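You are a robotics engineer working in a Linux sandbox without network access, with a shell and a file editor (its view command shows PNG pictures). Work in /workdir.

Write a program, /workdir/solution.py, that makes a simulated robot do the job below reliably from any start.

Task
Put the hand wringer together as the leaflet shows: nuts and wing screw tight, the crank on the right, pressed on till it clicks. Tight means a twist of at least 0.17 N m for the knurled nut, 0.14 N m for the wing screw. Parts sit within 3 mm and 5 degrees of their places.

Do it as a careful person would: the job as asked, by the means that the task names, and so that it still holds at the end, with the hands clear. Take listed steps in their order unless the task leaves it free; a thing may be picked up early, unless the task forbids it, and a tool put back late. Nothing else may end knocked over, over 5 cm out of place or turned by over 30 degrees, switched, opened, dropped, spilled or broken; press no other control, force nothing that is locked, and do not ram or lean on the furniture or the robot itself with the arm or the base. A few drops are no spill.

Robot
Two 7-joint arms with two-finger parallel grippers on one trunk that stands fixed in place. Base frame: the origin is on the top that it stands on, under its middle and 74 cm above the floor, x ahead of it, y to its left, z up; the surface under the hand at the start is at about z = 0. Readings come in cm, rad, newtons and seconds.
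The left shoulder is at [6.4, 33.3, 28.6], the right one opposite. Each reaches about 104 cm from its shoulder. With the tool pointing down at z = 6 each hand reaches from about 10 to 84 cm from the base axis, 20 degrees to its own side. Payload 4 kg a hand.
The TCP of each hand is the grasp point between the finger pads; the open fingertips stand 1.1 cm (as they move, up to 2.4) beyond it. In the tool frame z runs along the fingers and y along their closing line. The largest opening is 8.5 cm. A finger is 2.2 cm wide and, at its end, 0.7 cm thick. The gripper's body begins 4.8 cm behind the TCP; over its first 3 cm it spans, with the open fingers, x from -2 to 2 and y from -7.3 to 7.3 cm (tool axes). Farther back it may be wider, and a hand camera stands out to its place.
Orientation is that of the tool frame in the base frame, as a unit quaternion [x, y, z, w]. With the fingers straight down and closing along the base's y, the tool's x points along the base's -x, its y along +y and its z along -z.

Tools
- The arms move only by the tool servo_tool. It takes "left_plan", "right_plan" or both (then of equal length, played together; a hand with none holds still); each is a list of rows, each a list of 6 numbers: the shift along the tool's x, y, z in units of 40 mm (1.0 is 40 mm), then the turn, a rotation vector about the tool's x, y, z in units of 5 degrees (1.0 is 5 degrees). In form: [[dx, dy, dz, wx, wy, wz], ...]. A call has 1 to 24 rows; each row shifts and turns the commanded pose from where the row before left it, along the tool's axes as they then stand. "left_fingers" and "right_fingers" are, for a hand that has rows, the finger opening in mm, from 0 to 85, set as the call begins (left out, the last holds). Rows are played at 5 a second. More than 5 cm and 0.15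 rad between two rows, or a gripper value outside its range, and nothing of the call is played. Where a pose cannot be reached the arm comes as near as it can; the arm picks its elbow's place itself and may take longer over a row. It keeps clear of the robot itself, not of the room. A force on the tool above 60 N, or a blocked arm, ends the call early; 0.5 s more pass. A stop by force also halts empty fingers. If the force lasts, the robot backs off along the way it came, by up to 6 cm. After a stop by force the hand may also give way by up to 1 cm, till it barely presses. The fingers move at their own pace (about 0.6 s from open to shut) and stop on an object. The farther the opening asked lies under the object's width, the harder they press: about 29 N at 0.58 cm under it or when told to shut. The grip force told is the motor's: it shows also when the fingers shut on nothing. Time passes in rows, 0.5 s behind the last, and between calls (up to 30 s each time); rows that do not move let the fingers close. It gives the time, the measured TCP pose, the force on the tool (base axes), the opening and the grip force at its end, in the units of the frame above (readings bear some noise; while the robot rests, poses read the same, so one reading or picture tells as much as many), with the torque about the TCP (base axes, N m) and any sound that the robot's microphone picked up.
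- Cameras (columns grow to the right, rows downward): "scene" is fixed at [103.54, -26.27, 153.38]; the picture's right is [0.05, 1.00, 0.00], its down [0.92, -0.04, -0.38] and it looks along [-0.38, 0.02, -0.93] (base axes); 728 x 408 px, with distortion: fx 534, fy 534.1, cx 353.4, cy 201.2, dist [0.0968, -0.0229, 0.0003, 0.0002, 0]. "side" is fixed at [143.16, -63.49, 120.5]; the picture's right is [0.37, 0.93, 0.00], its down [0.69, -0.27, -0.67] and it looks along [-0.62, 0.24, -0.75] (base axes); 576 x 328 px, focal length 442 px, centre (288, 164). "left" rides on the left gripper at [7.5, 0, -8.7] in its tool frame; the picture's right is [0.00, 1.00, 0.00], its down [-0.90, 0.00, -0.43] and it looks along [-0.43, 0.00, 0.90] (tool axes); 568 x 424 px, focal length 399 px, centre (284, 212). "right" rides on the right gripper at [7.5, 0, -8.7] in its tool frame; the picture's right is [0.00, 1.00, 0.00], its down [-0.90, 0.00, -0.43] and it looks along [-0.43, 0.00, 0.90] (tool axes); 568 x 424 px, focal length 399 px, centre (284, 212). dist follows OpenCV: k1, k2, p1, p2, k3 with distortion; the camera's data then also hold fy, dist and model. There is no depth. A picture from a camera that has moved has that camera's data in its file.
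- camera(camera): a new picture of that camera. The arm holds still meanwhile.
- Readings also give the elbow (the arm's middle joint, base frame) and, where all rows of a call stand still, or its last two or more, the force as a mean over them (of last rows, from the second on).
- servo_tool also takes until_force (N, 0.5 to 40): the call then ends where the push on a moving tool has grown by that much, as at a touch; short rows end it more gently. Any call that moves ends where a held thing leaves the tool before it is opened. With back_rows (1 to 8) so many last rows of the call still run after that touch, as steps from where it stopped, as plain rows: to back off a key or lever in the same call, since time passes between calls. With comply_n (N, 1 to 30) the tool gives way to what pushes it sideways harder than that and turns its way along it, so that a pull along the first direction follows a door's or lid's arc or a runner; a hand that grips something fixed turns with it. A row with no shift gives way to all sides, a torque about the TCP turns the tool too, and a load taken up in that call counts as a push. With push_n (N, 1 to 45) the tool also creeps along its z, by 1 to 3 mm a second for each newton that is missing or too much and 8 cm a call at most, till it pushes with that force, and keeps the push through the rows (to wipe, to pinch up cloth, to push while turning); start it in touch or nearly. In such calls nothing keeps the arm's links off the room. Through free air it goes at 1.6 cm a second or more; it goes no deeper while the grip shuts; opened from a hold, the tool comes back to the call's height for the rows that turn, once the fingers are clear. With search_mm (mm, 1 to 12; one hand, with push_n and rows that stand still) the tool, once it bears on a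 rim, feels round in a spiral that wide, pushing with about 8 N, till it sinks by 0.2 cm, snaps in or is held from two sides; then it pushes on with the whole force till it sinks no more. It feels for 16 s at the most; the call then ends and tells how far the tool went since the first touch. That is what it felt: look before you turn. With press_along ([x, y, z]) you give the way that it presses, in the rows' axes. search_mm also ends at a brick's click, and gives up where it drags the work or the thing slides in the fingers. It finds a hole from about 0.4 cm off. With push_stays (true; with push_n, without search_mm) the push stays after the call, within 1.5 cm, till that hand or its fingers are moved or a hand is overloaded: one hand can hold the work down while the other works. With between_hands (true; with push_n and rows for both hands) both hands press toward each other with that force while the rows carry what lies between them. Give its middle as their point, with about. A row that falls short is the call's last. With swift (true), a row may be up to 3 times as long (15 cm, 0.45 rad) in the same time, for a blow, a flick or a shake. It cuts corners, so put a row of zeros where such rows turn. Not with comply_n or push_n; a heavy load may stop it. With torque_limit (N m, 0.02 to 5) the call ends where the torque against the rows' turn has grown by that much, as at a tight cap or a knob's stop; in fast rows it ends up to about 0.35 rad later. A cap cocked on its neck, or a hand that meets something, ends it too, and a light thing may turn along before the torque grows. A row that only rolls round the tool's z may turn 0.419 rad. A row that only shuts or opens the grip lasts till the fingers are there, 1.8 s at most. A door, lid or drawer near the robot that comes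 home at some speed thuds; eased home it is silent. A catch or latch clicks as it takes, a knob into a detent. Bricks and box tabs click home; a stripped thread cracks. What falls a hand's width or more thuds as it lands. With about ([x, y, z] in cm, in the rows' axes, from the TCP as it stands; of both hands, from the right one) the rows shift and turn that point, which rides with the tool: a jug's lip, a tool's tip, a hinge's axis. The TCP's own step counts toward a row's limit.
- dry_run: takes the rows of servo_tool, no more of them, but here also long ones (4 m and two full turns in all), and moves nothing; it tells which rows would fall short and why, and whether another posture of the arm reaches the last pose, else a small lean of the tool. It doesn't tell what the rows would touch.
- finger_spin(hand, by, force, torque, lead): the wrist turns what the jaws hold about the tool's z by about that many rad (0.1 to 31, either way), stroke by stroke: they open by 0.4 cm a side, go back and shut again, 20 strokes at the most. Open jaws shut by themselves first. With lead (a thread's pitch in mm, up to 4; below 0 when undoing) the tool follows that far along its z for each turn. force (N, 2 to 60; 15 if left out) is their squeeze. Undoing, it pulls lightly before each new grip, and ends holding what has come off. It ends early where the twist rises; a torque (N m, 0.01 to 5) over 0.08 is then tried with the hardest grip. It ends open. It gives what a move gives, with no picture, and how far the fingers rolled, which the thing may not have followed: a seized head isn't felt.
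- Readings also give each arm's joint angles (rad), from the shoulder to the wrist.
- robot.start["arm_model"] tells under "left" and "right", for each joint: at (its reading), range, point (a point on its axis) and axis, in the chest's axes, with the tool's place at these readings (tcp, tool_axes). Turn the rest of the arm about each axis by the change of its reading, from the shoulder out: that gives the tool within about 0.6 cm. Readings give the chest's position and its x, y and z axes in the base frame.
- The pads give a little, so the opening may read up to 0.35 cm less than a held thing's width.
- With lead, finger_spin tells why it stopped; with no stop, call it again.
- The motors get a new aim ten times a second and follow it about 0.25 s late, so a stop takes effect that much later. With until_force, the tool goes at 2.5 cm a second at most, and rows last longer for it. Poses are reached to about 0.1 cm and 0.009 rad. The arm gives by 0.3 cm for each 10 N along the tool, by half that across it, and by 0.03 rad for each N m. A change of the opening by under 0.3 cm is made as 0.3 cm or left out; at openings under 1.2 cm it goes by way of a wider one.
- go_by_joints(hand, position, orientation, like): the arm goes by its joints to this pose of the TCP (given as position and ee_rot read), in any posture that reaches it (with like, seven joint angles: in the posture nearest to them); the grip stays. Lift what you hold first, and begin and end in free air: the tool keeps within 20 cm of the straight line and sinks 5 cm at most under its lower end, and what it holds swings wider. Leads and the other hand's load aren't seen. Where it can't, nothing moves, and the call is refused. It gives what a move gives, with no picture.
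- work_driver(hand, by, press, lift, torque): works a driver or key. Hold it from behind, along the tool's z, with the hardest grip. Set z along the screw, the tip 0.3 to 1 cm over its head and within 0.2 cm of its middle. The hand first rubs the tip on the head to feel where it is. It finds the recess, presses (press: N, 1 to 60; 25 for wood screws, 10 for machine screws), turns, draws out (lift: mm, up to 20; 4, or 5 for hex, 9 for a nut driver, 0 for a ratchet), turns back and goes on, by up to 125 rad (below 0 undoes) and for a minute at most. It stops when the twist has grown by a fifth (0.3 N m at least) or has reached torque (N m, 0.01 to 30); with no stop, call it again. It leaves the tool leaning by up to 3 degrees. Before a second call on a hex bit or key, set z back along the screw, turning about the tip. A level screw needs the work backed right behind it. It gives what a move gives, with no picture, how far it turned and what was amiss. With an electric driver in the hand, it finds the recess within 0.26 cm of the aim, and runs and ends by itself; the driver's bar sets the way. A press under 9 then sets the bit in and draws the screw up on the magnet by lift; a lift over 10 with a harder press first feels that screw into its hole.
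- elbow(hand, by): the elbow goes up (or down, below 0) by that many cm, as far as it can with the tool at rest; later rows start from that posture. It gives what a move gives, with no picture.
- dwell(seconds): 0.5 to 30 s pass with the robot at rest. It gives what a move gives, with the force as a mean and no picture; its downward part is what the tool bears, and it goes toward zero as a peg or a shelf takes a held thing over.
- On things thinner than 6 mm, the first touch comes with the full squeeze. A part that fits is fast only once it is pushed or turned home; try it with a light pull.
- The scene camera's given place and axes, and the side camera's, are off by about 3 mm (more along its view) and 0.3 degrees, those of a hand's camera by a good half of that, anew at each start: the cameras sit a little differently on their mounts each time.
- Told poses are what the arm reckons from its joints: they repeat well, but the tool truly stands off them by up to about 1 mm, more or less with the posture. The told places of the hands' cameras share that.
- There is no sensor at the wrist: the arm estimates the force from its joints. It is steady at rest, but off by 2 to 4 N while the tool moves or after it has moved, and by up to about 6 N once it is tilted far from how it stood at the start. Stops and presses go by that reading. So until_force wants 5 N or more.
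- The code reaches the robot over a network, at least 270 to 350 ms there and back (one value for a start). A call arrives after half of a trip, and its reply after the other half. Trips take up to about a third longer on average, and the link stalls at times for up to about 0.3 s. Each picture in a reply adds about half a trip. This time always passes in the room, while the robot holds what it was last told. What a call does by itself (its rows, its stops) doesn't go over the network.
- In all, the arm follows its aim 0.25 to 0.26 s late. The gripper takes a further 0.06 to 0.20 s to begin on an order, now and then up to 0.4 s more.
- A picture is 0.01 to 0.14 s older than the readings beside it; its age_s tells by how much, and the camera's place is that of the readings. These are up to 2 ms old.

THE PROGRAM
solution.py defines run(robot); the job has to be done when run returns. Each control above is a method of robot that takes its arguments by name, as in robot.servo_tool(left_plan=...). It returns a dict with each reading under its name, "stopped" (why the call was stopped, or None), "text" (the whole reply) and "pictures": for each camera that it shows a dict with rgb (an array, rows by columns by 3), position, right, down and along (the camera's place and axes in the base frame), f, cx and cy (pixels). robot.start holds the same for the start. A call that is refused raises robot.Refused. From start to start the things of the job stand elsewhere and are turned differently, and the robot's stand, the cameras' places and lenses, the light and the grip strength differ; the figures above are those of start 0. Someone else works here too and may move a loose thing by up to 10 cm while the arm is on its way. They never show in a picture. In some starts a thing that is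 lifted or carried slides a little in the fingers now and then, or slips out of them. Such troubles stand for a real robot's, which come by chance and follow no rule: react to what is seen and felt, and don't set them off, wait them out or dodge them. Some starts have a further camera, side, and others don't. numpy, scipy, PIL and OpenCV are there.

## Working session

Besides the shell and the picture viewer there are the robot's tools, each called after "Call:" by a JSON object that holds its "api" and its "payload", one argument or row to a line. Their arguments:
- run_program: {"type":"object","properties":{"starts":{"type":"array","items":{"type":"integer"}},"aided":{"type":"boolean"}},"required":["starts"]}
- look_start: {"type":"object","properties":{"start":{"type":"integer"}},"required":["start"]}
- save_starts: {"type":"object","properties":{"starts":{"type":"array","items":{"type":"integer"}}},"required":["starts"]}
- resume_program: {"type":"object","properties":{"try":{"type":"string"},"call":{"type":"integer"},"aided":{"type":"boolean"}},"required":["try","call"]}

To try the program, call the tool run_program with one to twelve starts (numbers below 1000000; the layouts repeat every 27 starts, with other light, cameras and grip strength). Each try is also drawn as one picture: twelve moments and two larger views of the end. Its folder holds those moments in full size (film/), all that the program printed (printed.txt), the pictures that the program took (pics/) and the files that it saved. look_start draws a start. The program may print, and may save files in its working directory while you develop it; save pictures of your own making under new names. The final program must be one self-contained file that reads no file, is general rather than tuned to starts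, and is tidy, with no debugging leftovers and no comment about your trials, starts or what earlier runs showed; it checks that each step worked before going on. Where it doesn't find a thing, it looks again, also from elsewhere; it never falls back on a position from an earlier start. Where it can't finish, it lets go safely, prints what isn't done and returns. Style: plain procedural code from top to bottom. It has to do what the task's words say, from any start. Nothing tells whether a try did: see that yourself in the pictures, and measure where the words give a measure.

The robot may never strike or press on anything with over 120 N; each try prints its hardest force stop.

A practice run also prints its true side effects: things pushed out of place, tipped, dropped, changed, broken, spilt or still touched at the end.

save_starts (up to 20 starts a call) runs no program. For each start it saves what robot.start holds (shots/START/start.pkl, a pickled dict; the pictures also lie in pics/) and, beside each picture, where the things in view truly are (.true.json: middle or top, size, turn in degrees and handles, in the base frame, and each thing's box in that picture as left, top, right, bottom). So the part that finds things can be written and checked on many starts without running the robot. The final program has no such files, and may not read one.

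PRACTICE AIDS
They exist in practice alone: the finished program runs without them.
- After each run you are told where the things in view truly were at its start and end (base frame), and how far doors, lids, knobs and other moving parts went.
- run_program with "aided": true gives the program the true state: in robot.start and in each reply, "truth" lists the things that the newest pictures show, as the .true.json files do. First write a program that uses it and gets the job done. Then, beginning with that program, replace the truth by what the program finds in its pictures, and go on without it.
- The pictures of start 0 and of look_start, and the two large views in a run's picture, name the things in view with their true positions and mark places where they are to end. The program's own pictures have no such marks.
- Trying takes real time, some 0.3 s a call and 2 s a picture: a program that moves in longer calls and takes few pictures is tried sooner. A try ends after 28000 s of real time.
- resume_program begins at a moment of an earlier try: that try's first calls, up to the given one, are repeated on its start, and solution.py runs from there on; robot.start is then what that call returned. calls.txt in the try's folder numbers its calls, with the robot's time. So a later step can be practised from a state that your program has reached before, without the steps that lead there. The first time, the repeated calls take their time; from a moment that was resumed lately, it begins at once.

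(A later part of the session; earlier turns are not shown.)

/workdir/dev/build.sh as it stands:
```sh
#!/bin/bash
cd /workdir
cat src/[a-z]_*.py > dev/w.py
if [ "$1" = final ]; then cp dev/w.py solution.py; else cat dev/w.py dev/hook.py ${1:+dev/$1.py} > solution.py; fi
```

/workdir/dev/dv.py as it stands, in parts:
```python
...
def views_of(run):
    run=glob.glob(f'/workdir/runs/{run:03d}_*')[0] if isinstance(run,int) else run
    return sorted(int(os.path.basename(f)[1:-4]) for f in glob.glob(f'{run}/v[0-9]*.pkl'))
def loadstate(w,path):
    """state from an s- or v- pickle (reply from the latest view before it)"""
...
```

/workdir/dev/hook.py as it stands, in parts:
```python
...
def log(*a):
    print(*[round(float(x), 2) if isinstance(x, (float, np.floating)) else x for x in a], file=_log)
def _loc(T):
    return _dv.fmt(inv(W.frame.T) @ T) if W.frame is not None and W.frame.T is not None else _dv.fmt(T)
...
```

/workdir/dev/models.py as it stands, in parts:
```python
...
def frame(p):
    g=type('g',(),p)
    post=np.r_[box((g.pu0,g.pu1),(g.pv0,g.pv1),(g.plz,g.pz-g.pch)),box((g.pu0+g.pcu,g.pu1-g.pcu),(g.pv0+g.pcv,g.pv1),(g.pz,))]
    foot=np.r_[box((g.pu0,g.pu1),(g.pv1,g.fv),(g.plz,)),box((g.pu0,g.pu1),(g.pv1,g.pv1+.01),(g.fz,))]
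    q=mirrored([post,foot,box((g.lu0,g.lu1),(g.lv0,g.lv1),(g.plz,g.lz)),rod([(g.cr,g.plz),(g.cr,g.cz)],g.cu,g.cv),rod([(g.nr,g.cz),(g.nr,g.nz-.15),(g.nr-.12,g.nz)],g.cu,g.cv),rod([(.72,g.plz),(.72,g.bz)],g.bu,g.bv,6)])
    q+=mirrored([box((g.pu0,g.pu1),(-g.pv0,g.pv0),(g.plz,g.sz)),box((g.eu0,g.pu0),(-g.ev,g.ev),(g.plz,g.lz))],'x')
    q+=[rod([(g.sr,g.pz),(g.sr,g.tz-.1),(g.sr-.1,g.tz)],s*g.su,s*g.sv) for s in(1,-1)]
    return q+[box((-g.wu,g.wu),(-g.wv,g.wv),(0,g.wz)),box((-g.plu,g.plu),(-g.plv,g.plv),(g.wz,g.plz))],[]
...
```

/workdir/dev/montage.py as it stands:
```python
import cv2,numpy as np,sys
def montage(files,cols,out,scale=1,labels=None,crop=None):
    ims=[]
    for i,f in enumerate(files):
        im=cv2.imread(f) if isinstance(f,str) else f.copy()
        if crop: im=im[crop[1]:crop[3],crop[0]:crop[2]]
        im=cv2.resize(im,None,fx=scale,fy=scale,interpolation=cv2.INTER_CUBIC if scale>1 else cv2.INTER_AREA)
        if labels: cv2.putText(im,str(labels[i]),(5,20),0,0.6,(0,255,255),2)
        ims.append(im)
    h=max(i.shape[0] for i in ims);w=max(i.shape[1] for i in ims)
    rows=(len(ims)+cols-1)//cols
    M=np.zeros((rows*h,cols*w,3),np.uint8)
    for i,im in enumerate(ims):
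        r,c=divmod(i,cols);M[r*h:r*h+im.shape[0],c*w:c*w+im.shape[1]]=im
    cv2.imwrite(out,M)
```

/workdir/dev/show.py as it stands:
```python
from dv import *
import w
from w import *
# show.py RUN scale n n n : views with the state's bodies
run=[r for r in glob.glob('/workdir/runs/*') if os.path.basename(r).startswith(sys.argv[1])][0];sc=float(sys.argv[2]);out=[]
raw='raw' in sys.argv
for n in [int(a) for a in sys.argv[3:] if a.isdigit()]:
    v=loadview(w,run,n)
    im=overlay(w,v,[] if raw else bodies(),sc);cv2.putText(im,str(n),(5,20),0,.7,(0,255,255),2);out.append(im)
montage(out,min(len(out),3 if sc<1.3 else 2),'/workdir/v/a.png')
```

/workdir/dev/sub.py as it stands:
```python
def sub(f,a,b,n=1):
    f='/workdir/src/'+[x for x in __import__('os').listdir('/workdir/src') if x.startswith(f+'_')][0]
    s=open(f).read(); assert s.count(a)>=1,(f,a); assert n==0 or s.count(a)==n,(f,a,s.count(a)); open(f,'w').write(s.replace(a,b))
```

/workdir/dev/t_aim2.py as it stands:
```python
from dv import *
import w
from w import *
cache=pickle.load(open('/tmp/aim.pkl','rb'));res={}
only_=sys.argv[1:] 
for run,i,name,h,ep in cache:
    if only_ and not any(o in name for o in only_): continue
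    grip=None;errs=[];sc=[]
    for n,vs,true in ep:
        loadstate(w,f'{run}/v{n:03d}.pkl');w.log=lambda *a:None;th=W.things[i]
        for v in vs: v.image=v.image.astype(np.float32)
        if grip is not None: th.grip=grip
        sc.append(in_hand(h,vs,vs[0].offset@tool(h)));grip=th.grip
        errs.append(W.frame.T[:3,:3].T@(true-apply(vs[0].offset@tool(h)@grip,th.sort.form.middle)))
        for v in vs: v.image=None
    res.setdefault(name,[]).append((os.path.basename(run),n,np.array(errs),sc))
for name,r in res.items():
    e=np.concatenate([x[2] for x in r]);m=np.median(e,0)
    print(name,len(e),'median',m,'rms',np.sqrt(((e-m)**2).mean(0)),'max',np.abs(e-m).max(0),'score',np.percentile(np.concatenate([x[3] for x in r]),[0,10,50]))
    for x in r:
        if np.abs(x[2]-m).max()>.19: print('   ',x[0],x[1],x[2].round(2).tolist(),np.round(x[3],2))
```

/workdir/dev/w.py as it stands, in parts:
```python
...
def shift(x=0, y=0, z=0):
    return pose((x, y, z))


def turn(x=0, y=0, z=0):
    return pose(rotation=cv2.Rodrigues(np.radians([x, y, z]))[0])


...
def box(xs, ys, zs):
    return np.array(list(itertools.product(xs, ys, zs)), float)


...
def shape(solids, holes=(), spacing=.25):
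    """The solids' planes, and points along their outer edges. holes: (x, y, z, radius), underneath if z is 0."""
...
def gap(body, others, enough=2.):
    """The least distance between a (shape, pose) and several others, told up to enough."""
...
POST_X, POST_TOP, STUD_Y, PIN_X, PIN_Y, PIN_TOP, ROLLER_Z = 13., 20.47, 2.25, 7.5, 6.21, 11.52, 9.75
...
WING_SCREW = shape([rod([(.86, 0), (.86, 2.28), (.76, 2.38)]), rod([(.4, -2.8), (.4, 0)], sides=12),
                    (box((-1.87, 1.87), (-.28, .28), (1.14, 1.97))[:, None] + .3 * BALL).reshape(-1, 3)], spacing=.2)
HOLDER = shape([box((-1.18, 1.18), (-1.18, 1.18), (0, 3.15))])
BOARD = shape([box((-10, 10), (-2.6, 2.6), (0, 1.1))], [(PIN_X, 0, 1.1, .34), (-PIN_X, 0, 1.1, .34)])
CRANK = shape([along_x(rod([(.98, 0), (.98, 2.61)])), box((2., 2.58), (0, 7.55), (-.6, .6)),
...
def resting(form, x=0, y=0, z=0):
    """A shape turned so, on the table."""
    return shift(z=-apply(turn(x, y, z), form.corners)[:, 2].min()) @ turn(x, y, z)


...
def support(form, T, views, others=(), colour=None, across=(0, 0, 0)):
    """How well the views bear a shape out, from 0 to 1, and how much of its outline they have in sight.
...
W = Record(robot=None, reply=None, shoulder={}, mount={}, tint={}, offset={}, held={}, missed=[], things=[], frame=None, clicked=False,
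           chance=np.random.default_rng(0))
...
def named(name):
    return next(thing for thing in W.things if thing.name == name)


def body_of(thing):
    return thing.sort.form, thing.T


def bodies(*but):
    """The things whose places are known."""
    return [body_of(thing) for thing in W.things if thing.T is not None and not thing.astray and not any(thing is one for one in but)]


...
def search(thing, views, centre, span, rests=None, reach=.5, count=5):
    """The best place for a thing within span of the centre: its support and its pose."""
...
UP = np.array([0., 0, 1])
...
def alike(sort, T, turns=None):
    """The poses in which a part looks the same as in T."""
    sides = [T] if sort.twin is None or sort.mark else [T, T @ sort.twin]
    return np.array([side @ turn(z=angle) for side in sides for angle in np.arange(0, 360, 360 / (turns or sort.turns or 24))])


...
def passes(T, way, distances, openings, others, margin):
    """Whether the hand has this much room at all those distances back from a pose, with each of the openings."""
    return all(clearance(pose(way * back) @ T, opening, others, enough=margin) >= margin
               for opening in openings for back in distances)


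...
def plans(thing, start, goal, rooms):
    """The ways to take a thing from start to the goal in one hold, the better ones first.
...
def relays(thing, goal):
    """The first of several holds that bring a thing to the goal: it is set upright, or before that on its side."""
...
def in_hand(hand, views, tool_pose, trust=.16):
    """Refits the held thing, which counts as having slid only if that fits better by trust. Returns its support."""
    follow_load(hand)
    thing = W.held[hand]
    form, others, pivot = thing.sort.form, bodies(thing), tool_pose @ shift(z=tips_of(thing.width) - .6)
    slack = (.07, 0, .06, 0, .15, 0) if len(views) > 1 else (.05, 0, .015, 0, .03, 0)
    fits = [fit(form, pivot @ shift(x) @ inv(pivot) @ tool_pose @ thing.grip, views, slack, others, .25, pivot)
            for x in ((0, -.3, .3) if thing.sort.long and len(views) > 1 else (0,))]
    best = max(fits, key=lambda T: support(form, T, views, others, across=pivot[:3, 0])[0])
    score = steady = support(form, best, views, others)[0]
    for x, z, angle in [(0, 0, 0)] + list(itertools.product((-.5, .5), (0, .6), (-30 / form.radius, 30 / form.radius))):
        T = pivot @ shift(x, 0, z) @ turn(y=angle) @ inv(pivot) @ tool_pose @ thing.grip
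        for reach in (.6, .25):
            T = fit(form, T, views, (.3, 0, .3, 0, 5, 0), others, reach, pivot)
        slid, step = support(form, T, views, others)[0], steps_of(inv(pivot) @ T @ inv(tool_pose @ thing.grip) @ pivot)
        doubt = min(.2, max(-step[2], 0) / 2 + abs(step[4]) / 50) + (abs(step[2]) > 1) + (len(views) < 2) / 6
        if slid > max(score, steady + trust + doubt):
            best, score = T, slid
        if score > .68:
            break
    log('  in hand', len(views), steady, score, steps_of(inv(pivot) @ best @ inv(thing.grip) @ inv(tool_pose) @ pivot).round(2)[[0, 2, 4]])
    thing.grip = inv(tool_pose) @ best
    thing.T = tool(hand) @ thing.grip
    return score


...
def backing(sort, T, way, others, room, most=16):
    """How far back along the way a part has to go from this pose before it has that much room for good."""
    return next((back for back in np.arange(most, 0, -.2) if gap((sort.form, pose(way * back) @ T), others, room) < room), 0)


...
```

View /workdir/v/a.png

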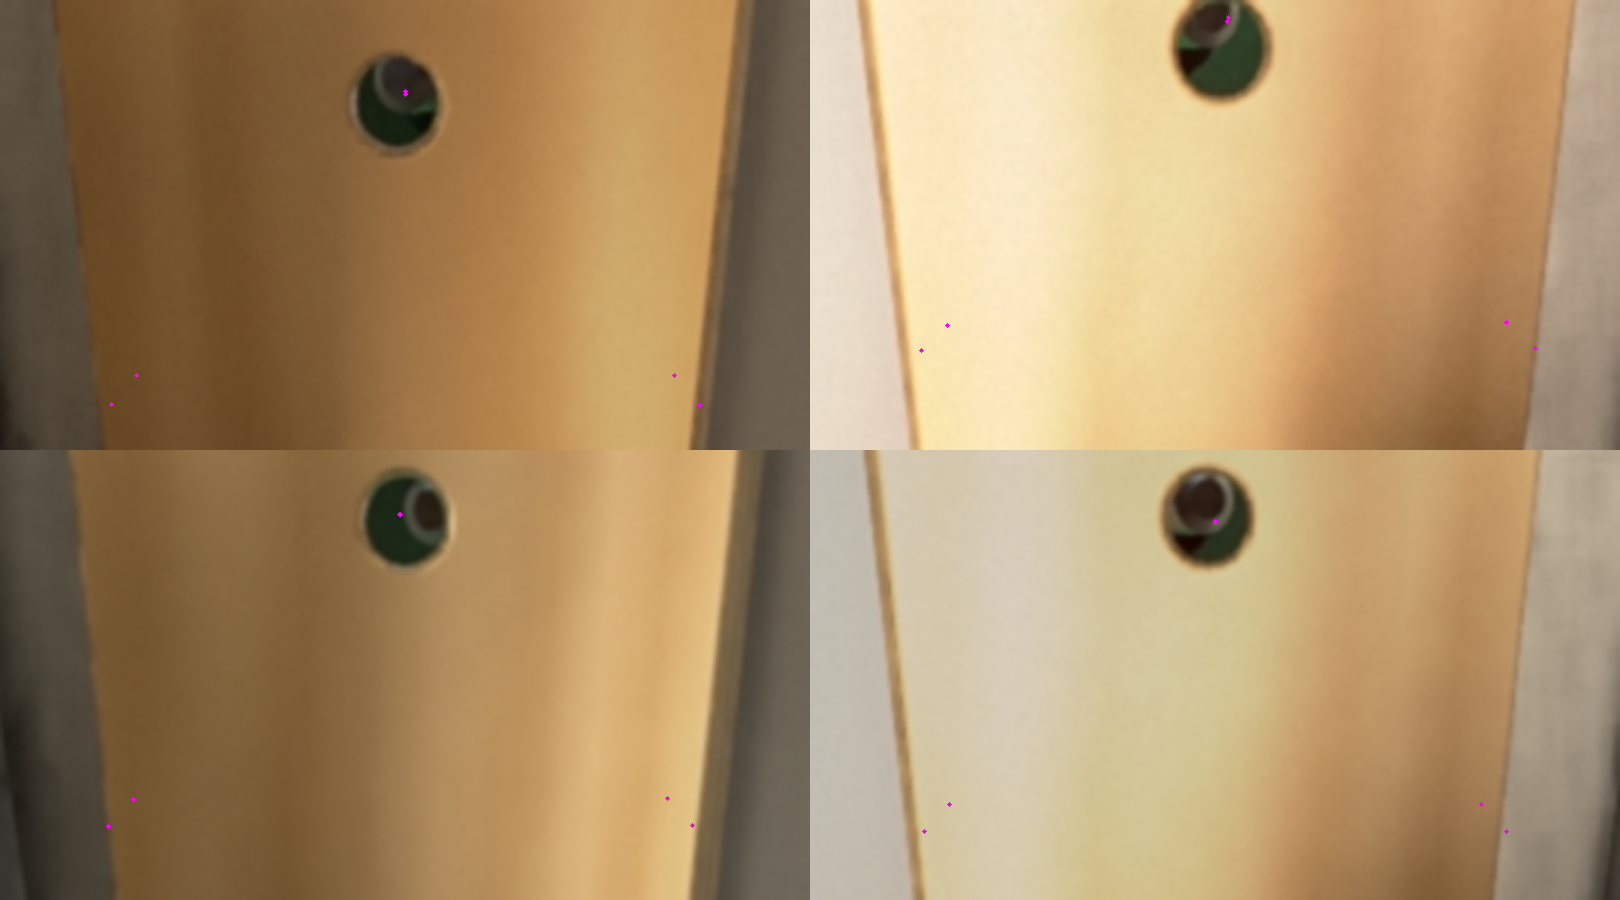

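```bash
cd /workdir/dev; cp w.py /tmp/w0.py; mk(){ python3 - "$1" <<'E'
import sys
s=open('/tmp/w0.py').read();v=sys.argv[1]
def rep(a,b):
    global s
    assert a in s,a; s=s.replace(a,b)
if 'A' in v: rep("slack = (.07, 0, .06, 0, .15, 0) if","slack = (.07, 0, .01 if thing.sort.long else .06, 0, .15, 0) if")
if 'B' in v: rep("shape([box((-10, 10), (-2.6, 2.6), (0, 1.1))]","shape([np.r_[box((-10, 10), (-2.6, 2.6), (.1, 1.)), box((-9.9, 9.9), (-2.5, 2.5), (0, 1.1))]]")
if 'C' in v: rep("key=lambda T: support(form, T, views, others, across=pivot[:3, 0])[0])","key=lambda T: sum(support(form, T, views, others, across=way)[0] for way in (pivot[:3, 0], np.zeros(3))))")
open(f'/tmp/var{v}/w.py','w').write(s)
E
}; for v in A B AB ABC; do mkdir -p /tmp/var$v; mk $v; sed "s#^import w#sys.path.insert(0,'/tmp/var$v');import w#" t_aim2.py > t_v$v.py; done; (for v in A B; do echo "== $v"; python3 t_v$v.py board; done) > /tmp/o1 2>&1 & (for v in AB ABC; do echo "== $v"; python3 t_v$v.py board; done) > /tmp/o2 2>&1; wait; cat /tmp/o1 /tmp/o2 | cut -c1-190; rm t_v[ABC]*.py
```

```text
== A
feed board 54 median [ 0.07 -0.01  0.02] rms [0.11 0.05 0.07] max [0.28 0.14 0.17] score [0.55 0.71 0.84]
    030_start42 791 [[0.21, -0.15, 0.11], [0.19, -0.14, 0.15], [0.22, -0.09, 0.19], [0.31, -0.12, 0.16]] [0.85 0.9  0.93 0.78]
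    030_start45 788 [[-0.21, -0.06, -0.12], [-0.21, -0.07, -0.05]] [0.63 0.76]
    030_start46 1029 [[-0.13, -0.06, -0.11], [-0.1, 0.09, -0.04], [-0.1, -0.06, 0.01]] [0.78 0.86 0.86]
== B
feed board 54 median [-0.04 -0.01 -0.1 ] rms [0.12 0.08 0.1 ] max [0.24 0.18 0.3 ] score [0.54 0.61 0.74]
    029_start31 949 [[0.0, 0.1, -0.18], [-0.24, 0.16, -0.27], [-0.22, 0.09, -0.3], [-0.29, 0.17, -0.4]] [0.73 0.71 0.73 0.77]
    030_start41 757 [[-0.08, -0.04, 0.11], [-0.01, -0.06, 0.17], [-0.04, 0.02, 0.05]] [0.58 0.54 0.71]
    030_start45 788 [[-0.23, -0.05, -0.07], [-0.26, -0.08, -0.08]] [0.62 0.75]
    030_start46 1029 [[-0.21, -0.08, -0.16], [-0.24, 0.05, -0.14], [-0.28, -0.12, -0.13]] [0.72 0.76 0.8 ]
== AB
feed board 54 median [ 0.02 -0.    0.01] rms [0.11 0.06 0.09] max [0.29 0.16 0.37] score [0.49 0.54 0.67]
    029_start31 949 [[0.02, 0.03, -0.0], [0.02, 0.06, -0.03], [0.01, 0.08, -0.27], [-0.27, 0.15, -0.36]] [0.49 0.51 0.76 0.75]
    030_start37 902 [[0.03, -0.01, 0.04], [0.03, 0.05, -0.04], [-0.18, 0.01, -0.08], [-0.14, -0.0, -0.06]] [0.77 0.68 0.72 0.65]
    030_start45 788 [[-0.25, -0.07, -0.12], [-0.27, -0.07, -0.06]] [0.56 0.73]
== ABC
feed board 54 median [ 0.02 -0.    0.02] rms [0.11 0.06 0.09] max [0.29 0.16 0.38] score [0.49 0.54 0.66]
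    029_start31 949 [[0.02, 0.03, -0.0], [0.02, 0.06, -0.03], [0.01, 0.08, -0.27], [-0.27, 0.15, -0.36]] [0.49 0.51 0.76 0.75]
    030_start37 902 [[0.03, -0.01, 0.04], [0.03, 0.05, -0.04], [-0.18, 0.01, -0.08], [-0.14, -0.0, -0.06]] [0.77 0.68 0.72 0.65]
    030_start45 788 [[-0.25, -0.07, -0.12], [-0.27, -0.07, -0.06]] [0.56 0.73]
```

```bash
cd /workdir/dev; python3 - <<'E'
from sub import sub
sub('g',"slack = (.07, 0, .06, 0, .15, 0) if len(views) > 1","slack = (.07, 0, .01 if thing.sort.long else .06, 0, .15, 0) if len(views) > 1")
import glob,re,numpy as np
d={}
for f in sorted(glob.glob('/workdir/runs/0[23][069]_start*/log.txt')):
    name=None;srch=False
    for l in open(f):
        l=re.sub(r'^(p\d+)+','',l)
        m=re.match(r'plan (.*?) (left|right)',l)
        if m: name=m[1]
        if 'search_mm' in l: srch=True
        m=re.search(r'  stop (\S+) short (\S+)',l)
        if m: d.setdefault(name,[]).append((float(m[2]),srch));srch=False
for k,v in d.items():
    a=np.array([x for x,s in v if not s]);print(k,len(a),np.percentile(a,[0,50,90,100]).round(2) if len(a) else '', 'searched',[x for x,s in v if s])
E
./build.sh x_a; python3 t_aim2.py pan roller bar | cut -c1-190
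```

```text
wing screw 11 [0.07 0.13 0.16 0.18] searched [0.09, 0.13, 0.04]
drip pan 23 [-0.05  0.09  0.17  0.21] searched [0.1, 0.09]
bearing block 48 [-0.34 -0.15 -0.04  0.06] searched []
long roller 20 [-0.21 -0.08 -0.02  0.01] searched []
short roller 23 [-0.2  -0.07  0.02  0.03] searched []
pressure block 45 [-0.27 -0.15 -0.05 -0.02] searched [1.43]
spring 41 [-0.22 -0.08  0.    0.07] searched []
pressure bar 16 [-0.1   0.03  0.17  0.22] searched [0.52, 0.42, 0.29, 0.23, 0.18, 0.17, 0.17]
thrust pad 17 [-0.13 -0.01  0.07  0.14] searched []
top bar 14 [-0.08 -0.02  0.04  0.1 ] searched [0.07, -0.03]
knurled nut 28 [-0.16 -0.06  0.06  0.08] searched [-0.15, -0.31]
feed board 23 [-0.22 -0.02  0.09  0.21] searched [-0.33, -0.24, -0.27]
crank 8 [-0.16 -0.09  0.04  0.19] searched [-0.78, -0.61, -0.59, -0.57]
drip pan 43 median [0.02 0.   0.04] rms [0.05 0.06 0.06] max [0.11 0.14 0.15] score [0.42 0.6  0.68]
long roller 34 median [ 0.03 -0.02  0.04] rms [0.05 0.04 0.07] max [0.12 0.07 0.15] score [0.5  0.63 0.74]
short roller 40 median [ 0.04 -0.01  0.04] rms [0.04 0.05 0.08] max [0.1  0.1  0.31] score [0.65 0.73 0.83]
    029_start29 363 [[0.02, -0.11, -0.04], [-0.03, 0.05, -0.27]] [0.79 0.82]
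pressure bar 32 median [-0.04 -0.02  0.03] rms [0.57 0.04 1.11] max [1.74 0.1  3.18] score [0.37 0.43 0.76]
    029_start34 777 [[-1.5, 0.0, 3.21], [-1.56, -0.02, 3.16], [1.7, -0.01, 3.13], [1.63, 0.01, 3.15]] [0.37 0.4  0.39 0.53]
    030_start39 624 [[-0.06, -0.01, 0.01], [-0.02, -0.05, 0.07], [-0.09, -0.09, 0.13], [0.04, 0.05, -0.29]] [0.86 0.85 0.79 0.42]
top bar 28 median [ 0.02 -0.01  0.01] rms [0.04 0.04 0.06] max [0.14 0.1  0.15] score [0.56 0.67 0.82]
```

```bash
cd /workdir/dev; python3 - <<'E'
from sub import sub
sub('g',"""    rise = max(4, backing(thing.sort, thing.T, UP, bodies(thing), .25, 12) + 1.5)
""","""    rise = next((up for up in np.arange(4, 13, .5) if gap((thing.sort.form, shift(z=up - 1.5) @ thing.T), bodies(thing)) > .25
                 or not passes(goal, UP, [up + .5], [hold.width], bodies(thing), .1)), 13)
""")
E
./build.sh x_a; grep -n "inspect bearing" -B8 ../runs/030_start35/log.txt | grep -o "^[0-9]*-p[0-9]*\|^[0-9]*:p[0-9]*" | head -8; ns=$(python3 -c "
from dv import *
print(*[n for n in views_of('/workdir/runs/030_start35') if 85<n<115])"); echo $ns; python3 show.py 030_start35 1.0 $ns
```

```text
105-p86
107-p89
110-p94
113:p99
168-p136
172-p141
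173-p144
176:p149
86 89 94 99 105
```

View /workdir/v/a.png

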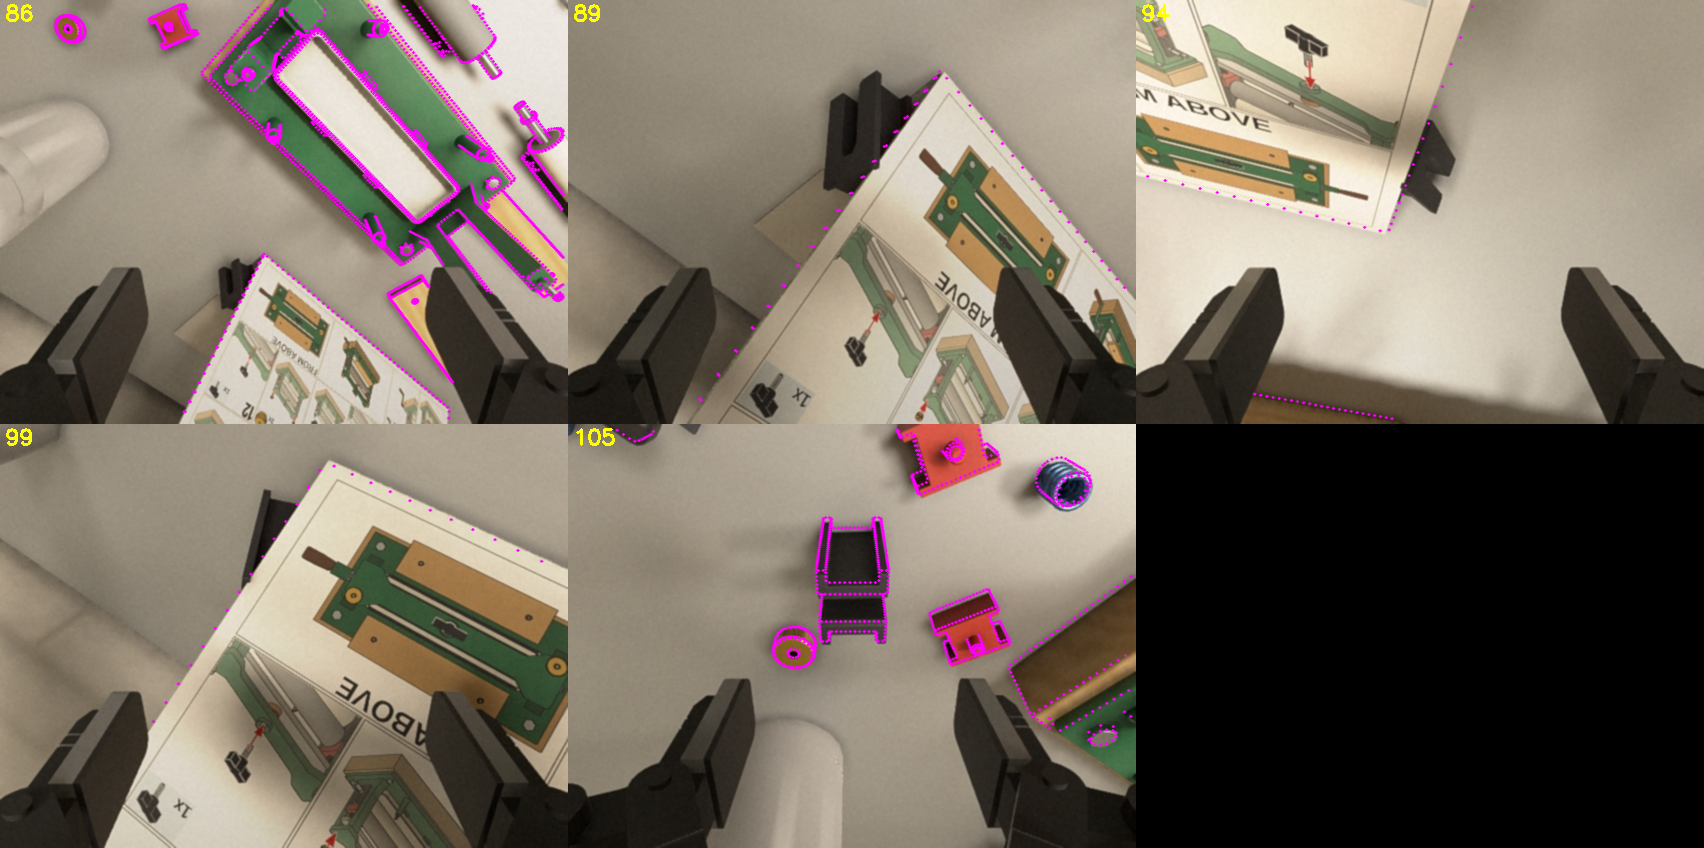

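```bash
cd /workdir/dev; cat > t_tmp.py <<'E'
from dv import *
import w
from w import *
for run,T in (('030_start39',shift(41,-3)@turn(z=180)@resting(WING_SCREW,x=180)),('030_start39',shift(38,-3)@turn(z=45)@resting(WING_SCREW,x=180)),('030_start43',shift(-10,14)@turn(z=-112)@resting(WING_SCREW,x=180))):
    loadstate(w,f'/workdir/runs/{run}/s14.pkl');W.missed=[]
    th=named('wing screw');th.T=W.frame.T@T
    seat=W.frame.T@shift(z=POST_TOP+2.73);sort=th.sort;way=UP
    built = [body_of(thing) for thing in W.things if thing.fixed]
    entry = backing(sort, seat, way, built, .3) + .6
    hover = max(entry, backing(sort, seat, way, built, .9) + .3)
    goal=Record(poses=alike(sort, seat, 24), way=way, hover=hover, drop=1.5, seat=True)
    def tell():
        t=time.time();p=next(itertools.chain(plans(th,th.T,goal,{}),relays(th,goal)),None)
        print(run,w._loc(th.T),'->',p and (p.hand,p.goal is goal,p.hold.cost,w._loc(th.T@p.hold.T),w._loc(p.target@p.hold.T)),round(time.time()-t,1));return p
    p=tell()
    while p and p.goal is not goal: th.T=p.target;p=tell()
E
python3 t_tmp.py; cat fk.sh; grep -n "def \|calibrate\|tint\|offset" fake.py | head -40
```

```text
030_start39 [41.   -3.    2.38] [180.   0. 180.] -> ('right', False, 4.0, '[41.   -3.41  2.47] [-180.   15.  -90.]', '[23.   -3.41  2.47] [180.  15. -90.]') 1.9
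030_start39 [23.   -3.    2.38] [-180.    0. -180.] -> ('left', False, 4.0, '[23.   -4.46  2.31] [180. -45.  90.]', '[41.2  -3.2   2.31] [180.  45. 135.]') 0.4
030_start39 [41.15 -3.15  0.85] [ -90.   -0. -135.] -> ('right', True, 4.0, '[42.81 -4.81  2.45] [180.  30. -45.]', '[-0.41  1.54 25.55] [180. -60. -75.]') 0.0
030_start39 [38.   -3.    2.38] [180.   0.  45.] -> ('right', False, 4.0, '[38.29 -3.29  2.47] [180.  15. -45.]', '[23.   -3.41  2.47] [180.  15. -90.]') 1.8
030_start39 [23.   -3.    2.38] [180.   0.   0.] -> ('left', False, 4.0, '[23.   -4.46  2.31] [180. -45.  90.]', '[41.2  -3.2   2.31] [180.  45. 135.]') 0.4
030_start39 [41.15 -3.15  0.85] [90.  0. 45.] -> ('right', True, 4.0, '[42.81 -4.81  2.45] [180.  30. -45.]', '[-0.41  1.54 25.55] [180. -60. -75.]') 0.0
030_start43 [-10.    14.     2.38] [-180.    0. -112.] -> ('right', False, 4.0, '[-10.    14.     2.42] [180.   0. 158.]', '[-10.   -15.     2.42] [180.   0. 135.]') 2.1
030_start43 [-10.   -15.     2.38] [-180.    0. -135.] -> ('left', False, 4.0, '[ -8.97 -16.03   2.31] [180. -45. 135.]', '[38.2  -3.2   2.31] [-180.   45.  135.]') 0.4
030_start43 [38.15 -3.15  0.85] [ -90.    0. -135.] -> ('right', True, 4.0, '[40.04 -5.04  2.31] [180.  45. -45.]', '[ 0.    1.46 25.88] [180. -45. -90.]') 0.0
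#!/bin/bash
cd /workdir/dev; export OMP_NUM_THREADS=1 OPENBLAS_NUM_THREADS=1
a=();b=();i=0; for s in ${@:-$(seq 0 26)}; do if ((i++%2)); then b+=($s); else a+=($s); fi; done
(timeout 570 python3 fake.py ${a[@]} > /tmp/a.txt 2>&1 &  timeout 570 python3 fake.py ${b[@]} >/tmp/b.txt 2>&1; wait); cat /tmp/a.txt /tmp/b.txt | sed "s/'//g; s/ block//g; s/pics [0-9]* //" | tr "\n" "|"
11:    def __init__(s):
13:    def reply(s,stopped=None):
20:    def servo_tool(s,**a):
30:    def elbow(s,**a): return s.reply()
31:    def finger_spin(s,**a):
33:    def dry_run(s,**a):
38:def picture(c):
40:    return Record(camera=c,T=tool(c)@CAMERA if c in HANDS else None,offset=np.eye(4),bodies=[])
45:def _sits(thing,seat,*a):
```

```bash
cd /workdir/dev; echo '{}' > cfg.json; ./fk.sh 0 3 7 11 14 18 20 25 | cut -c1-900; ./build.sh x_a; cat build.sh
```

```text
0 ok sim 1073 cpu 59 [r:bearing, r:spring]|7 ok sim 1107 cpu 56 [r:pressure, r:spring, r:spring]|14 ok sim 1113 cpu 59 [r:bearing, r:pressure, r:spring]|20 ok sim 1064 cpu 52 [r:pressure, r:spring]|3 ok sim 1063 cpu 61 [r:pressure]|11 ok sim 1104 cpu 52 [r:bearing, r:spring]|18 ok sim 1044 cpu 57 [r:spring]|25 ok sim 1006 cpu 48 []|
#!/bin/bash
cd /workdir
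cat src/[a-z]_*.py > dev/w.py
if [ "$1" = final ]; then cp dev/w.py solution.py; else cat dev/w.py dev/hook.py ${1:+dev/$1.py} > solution.py; fi
```

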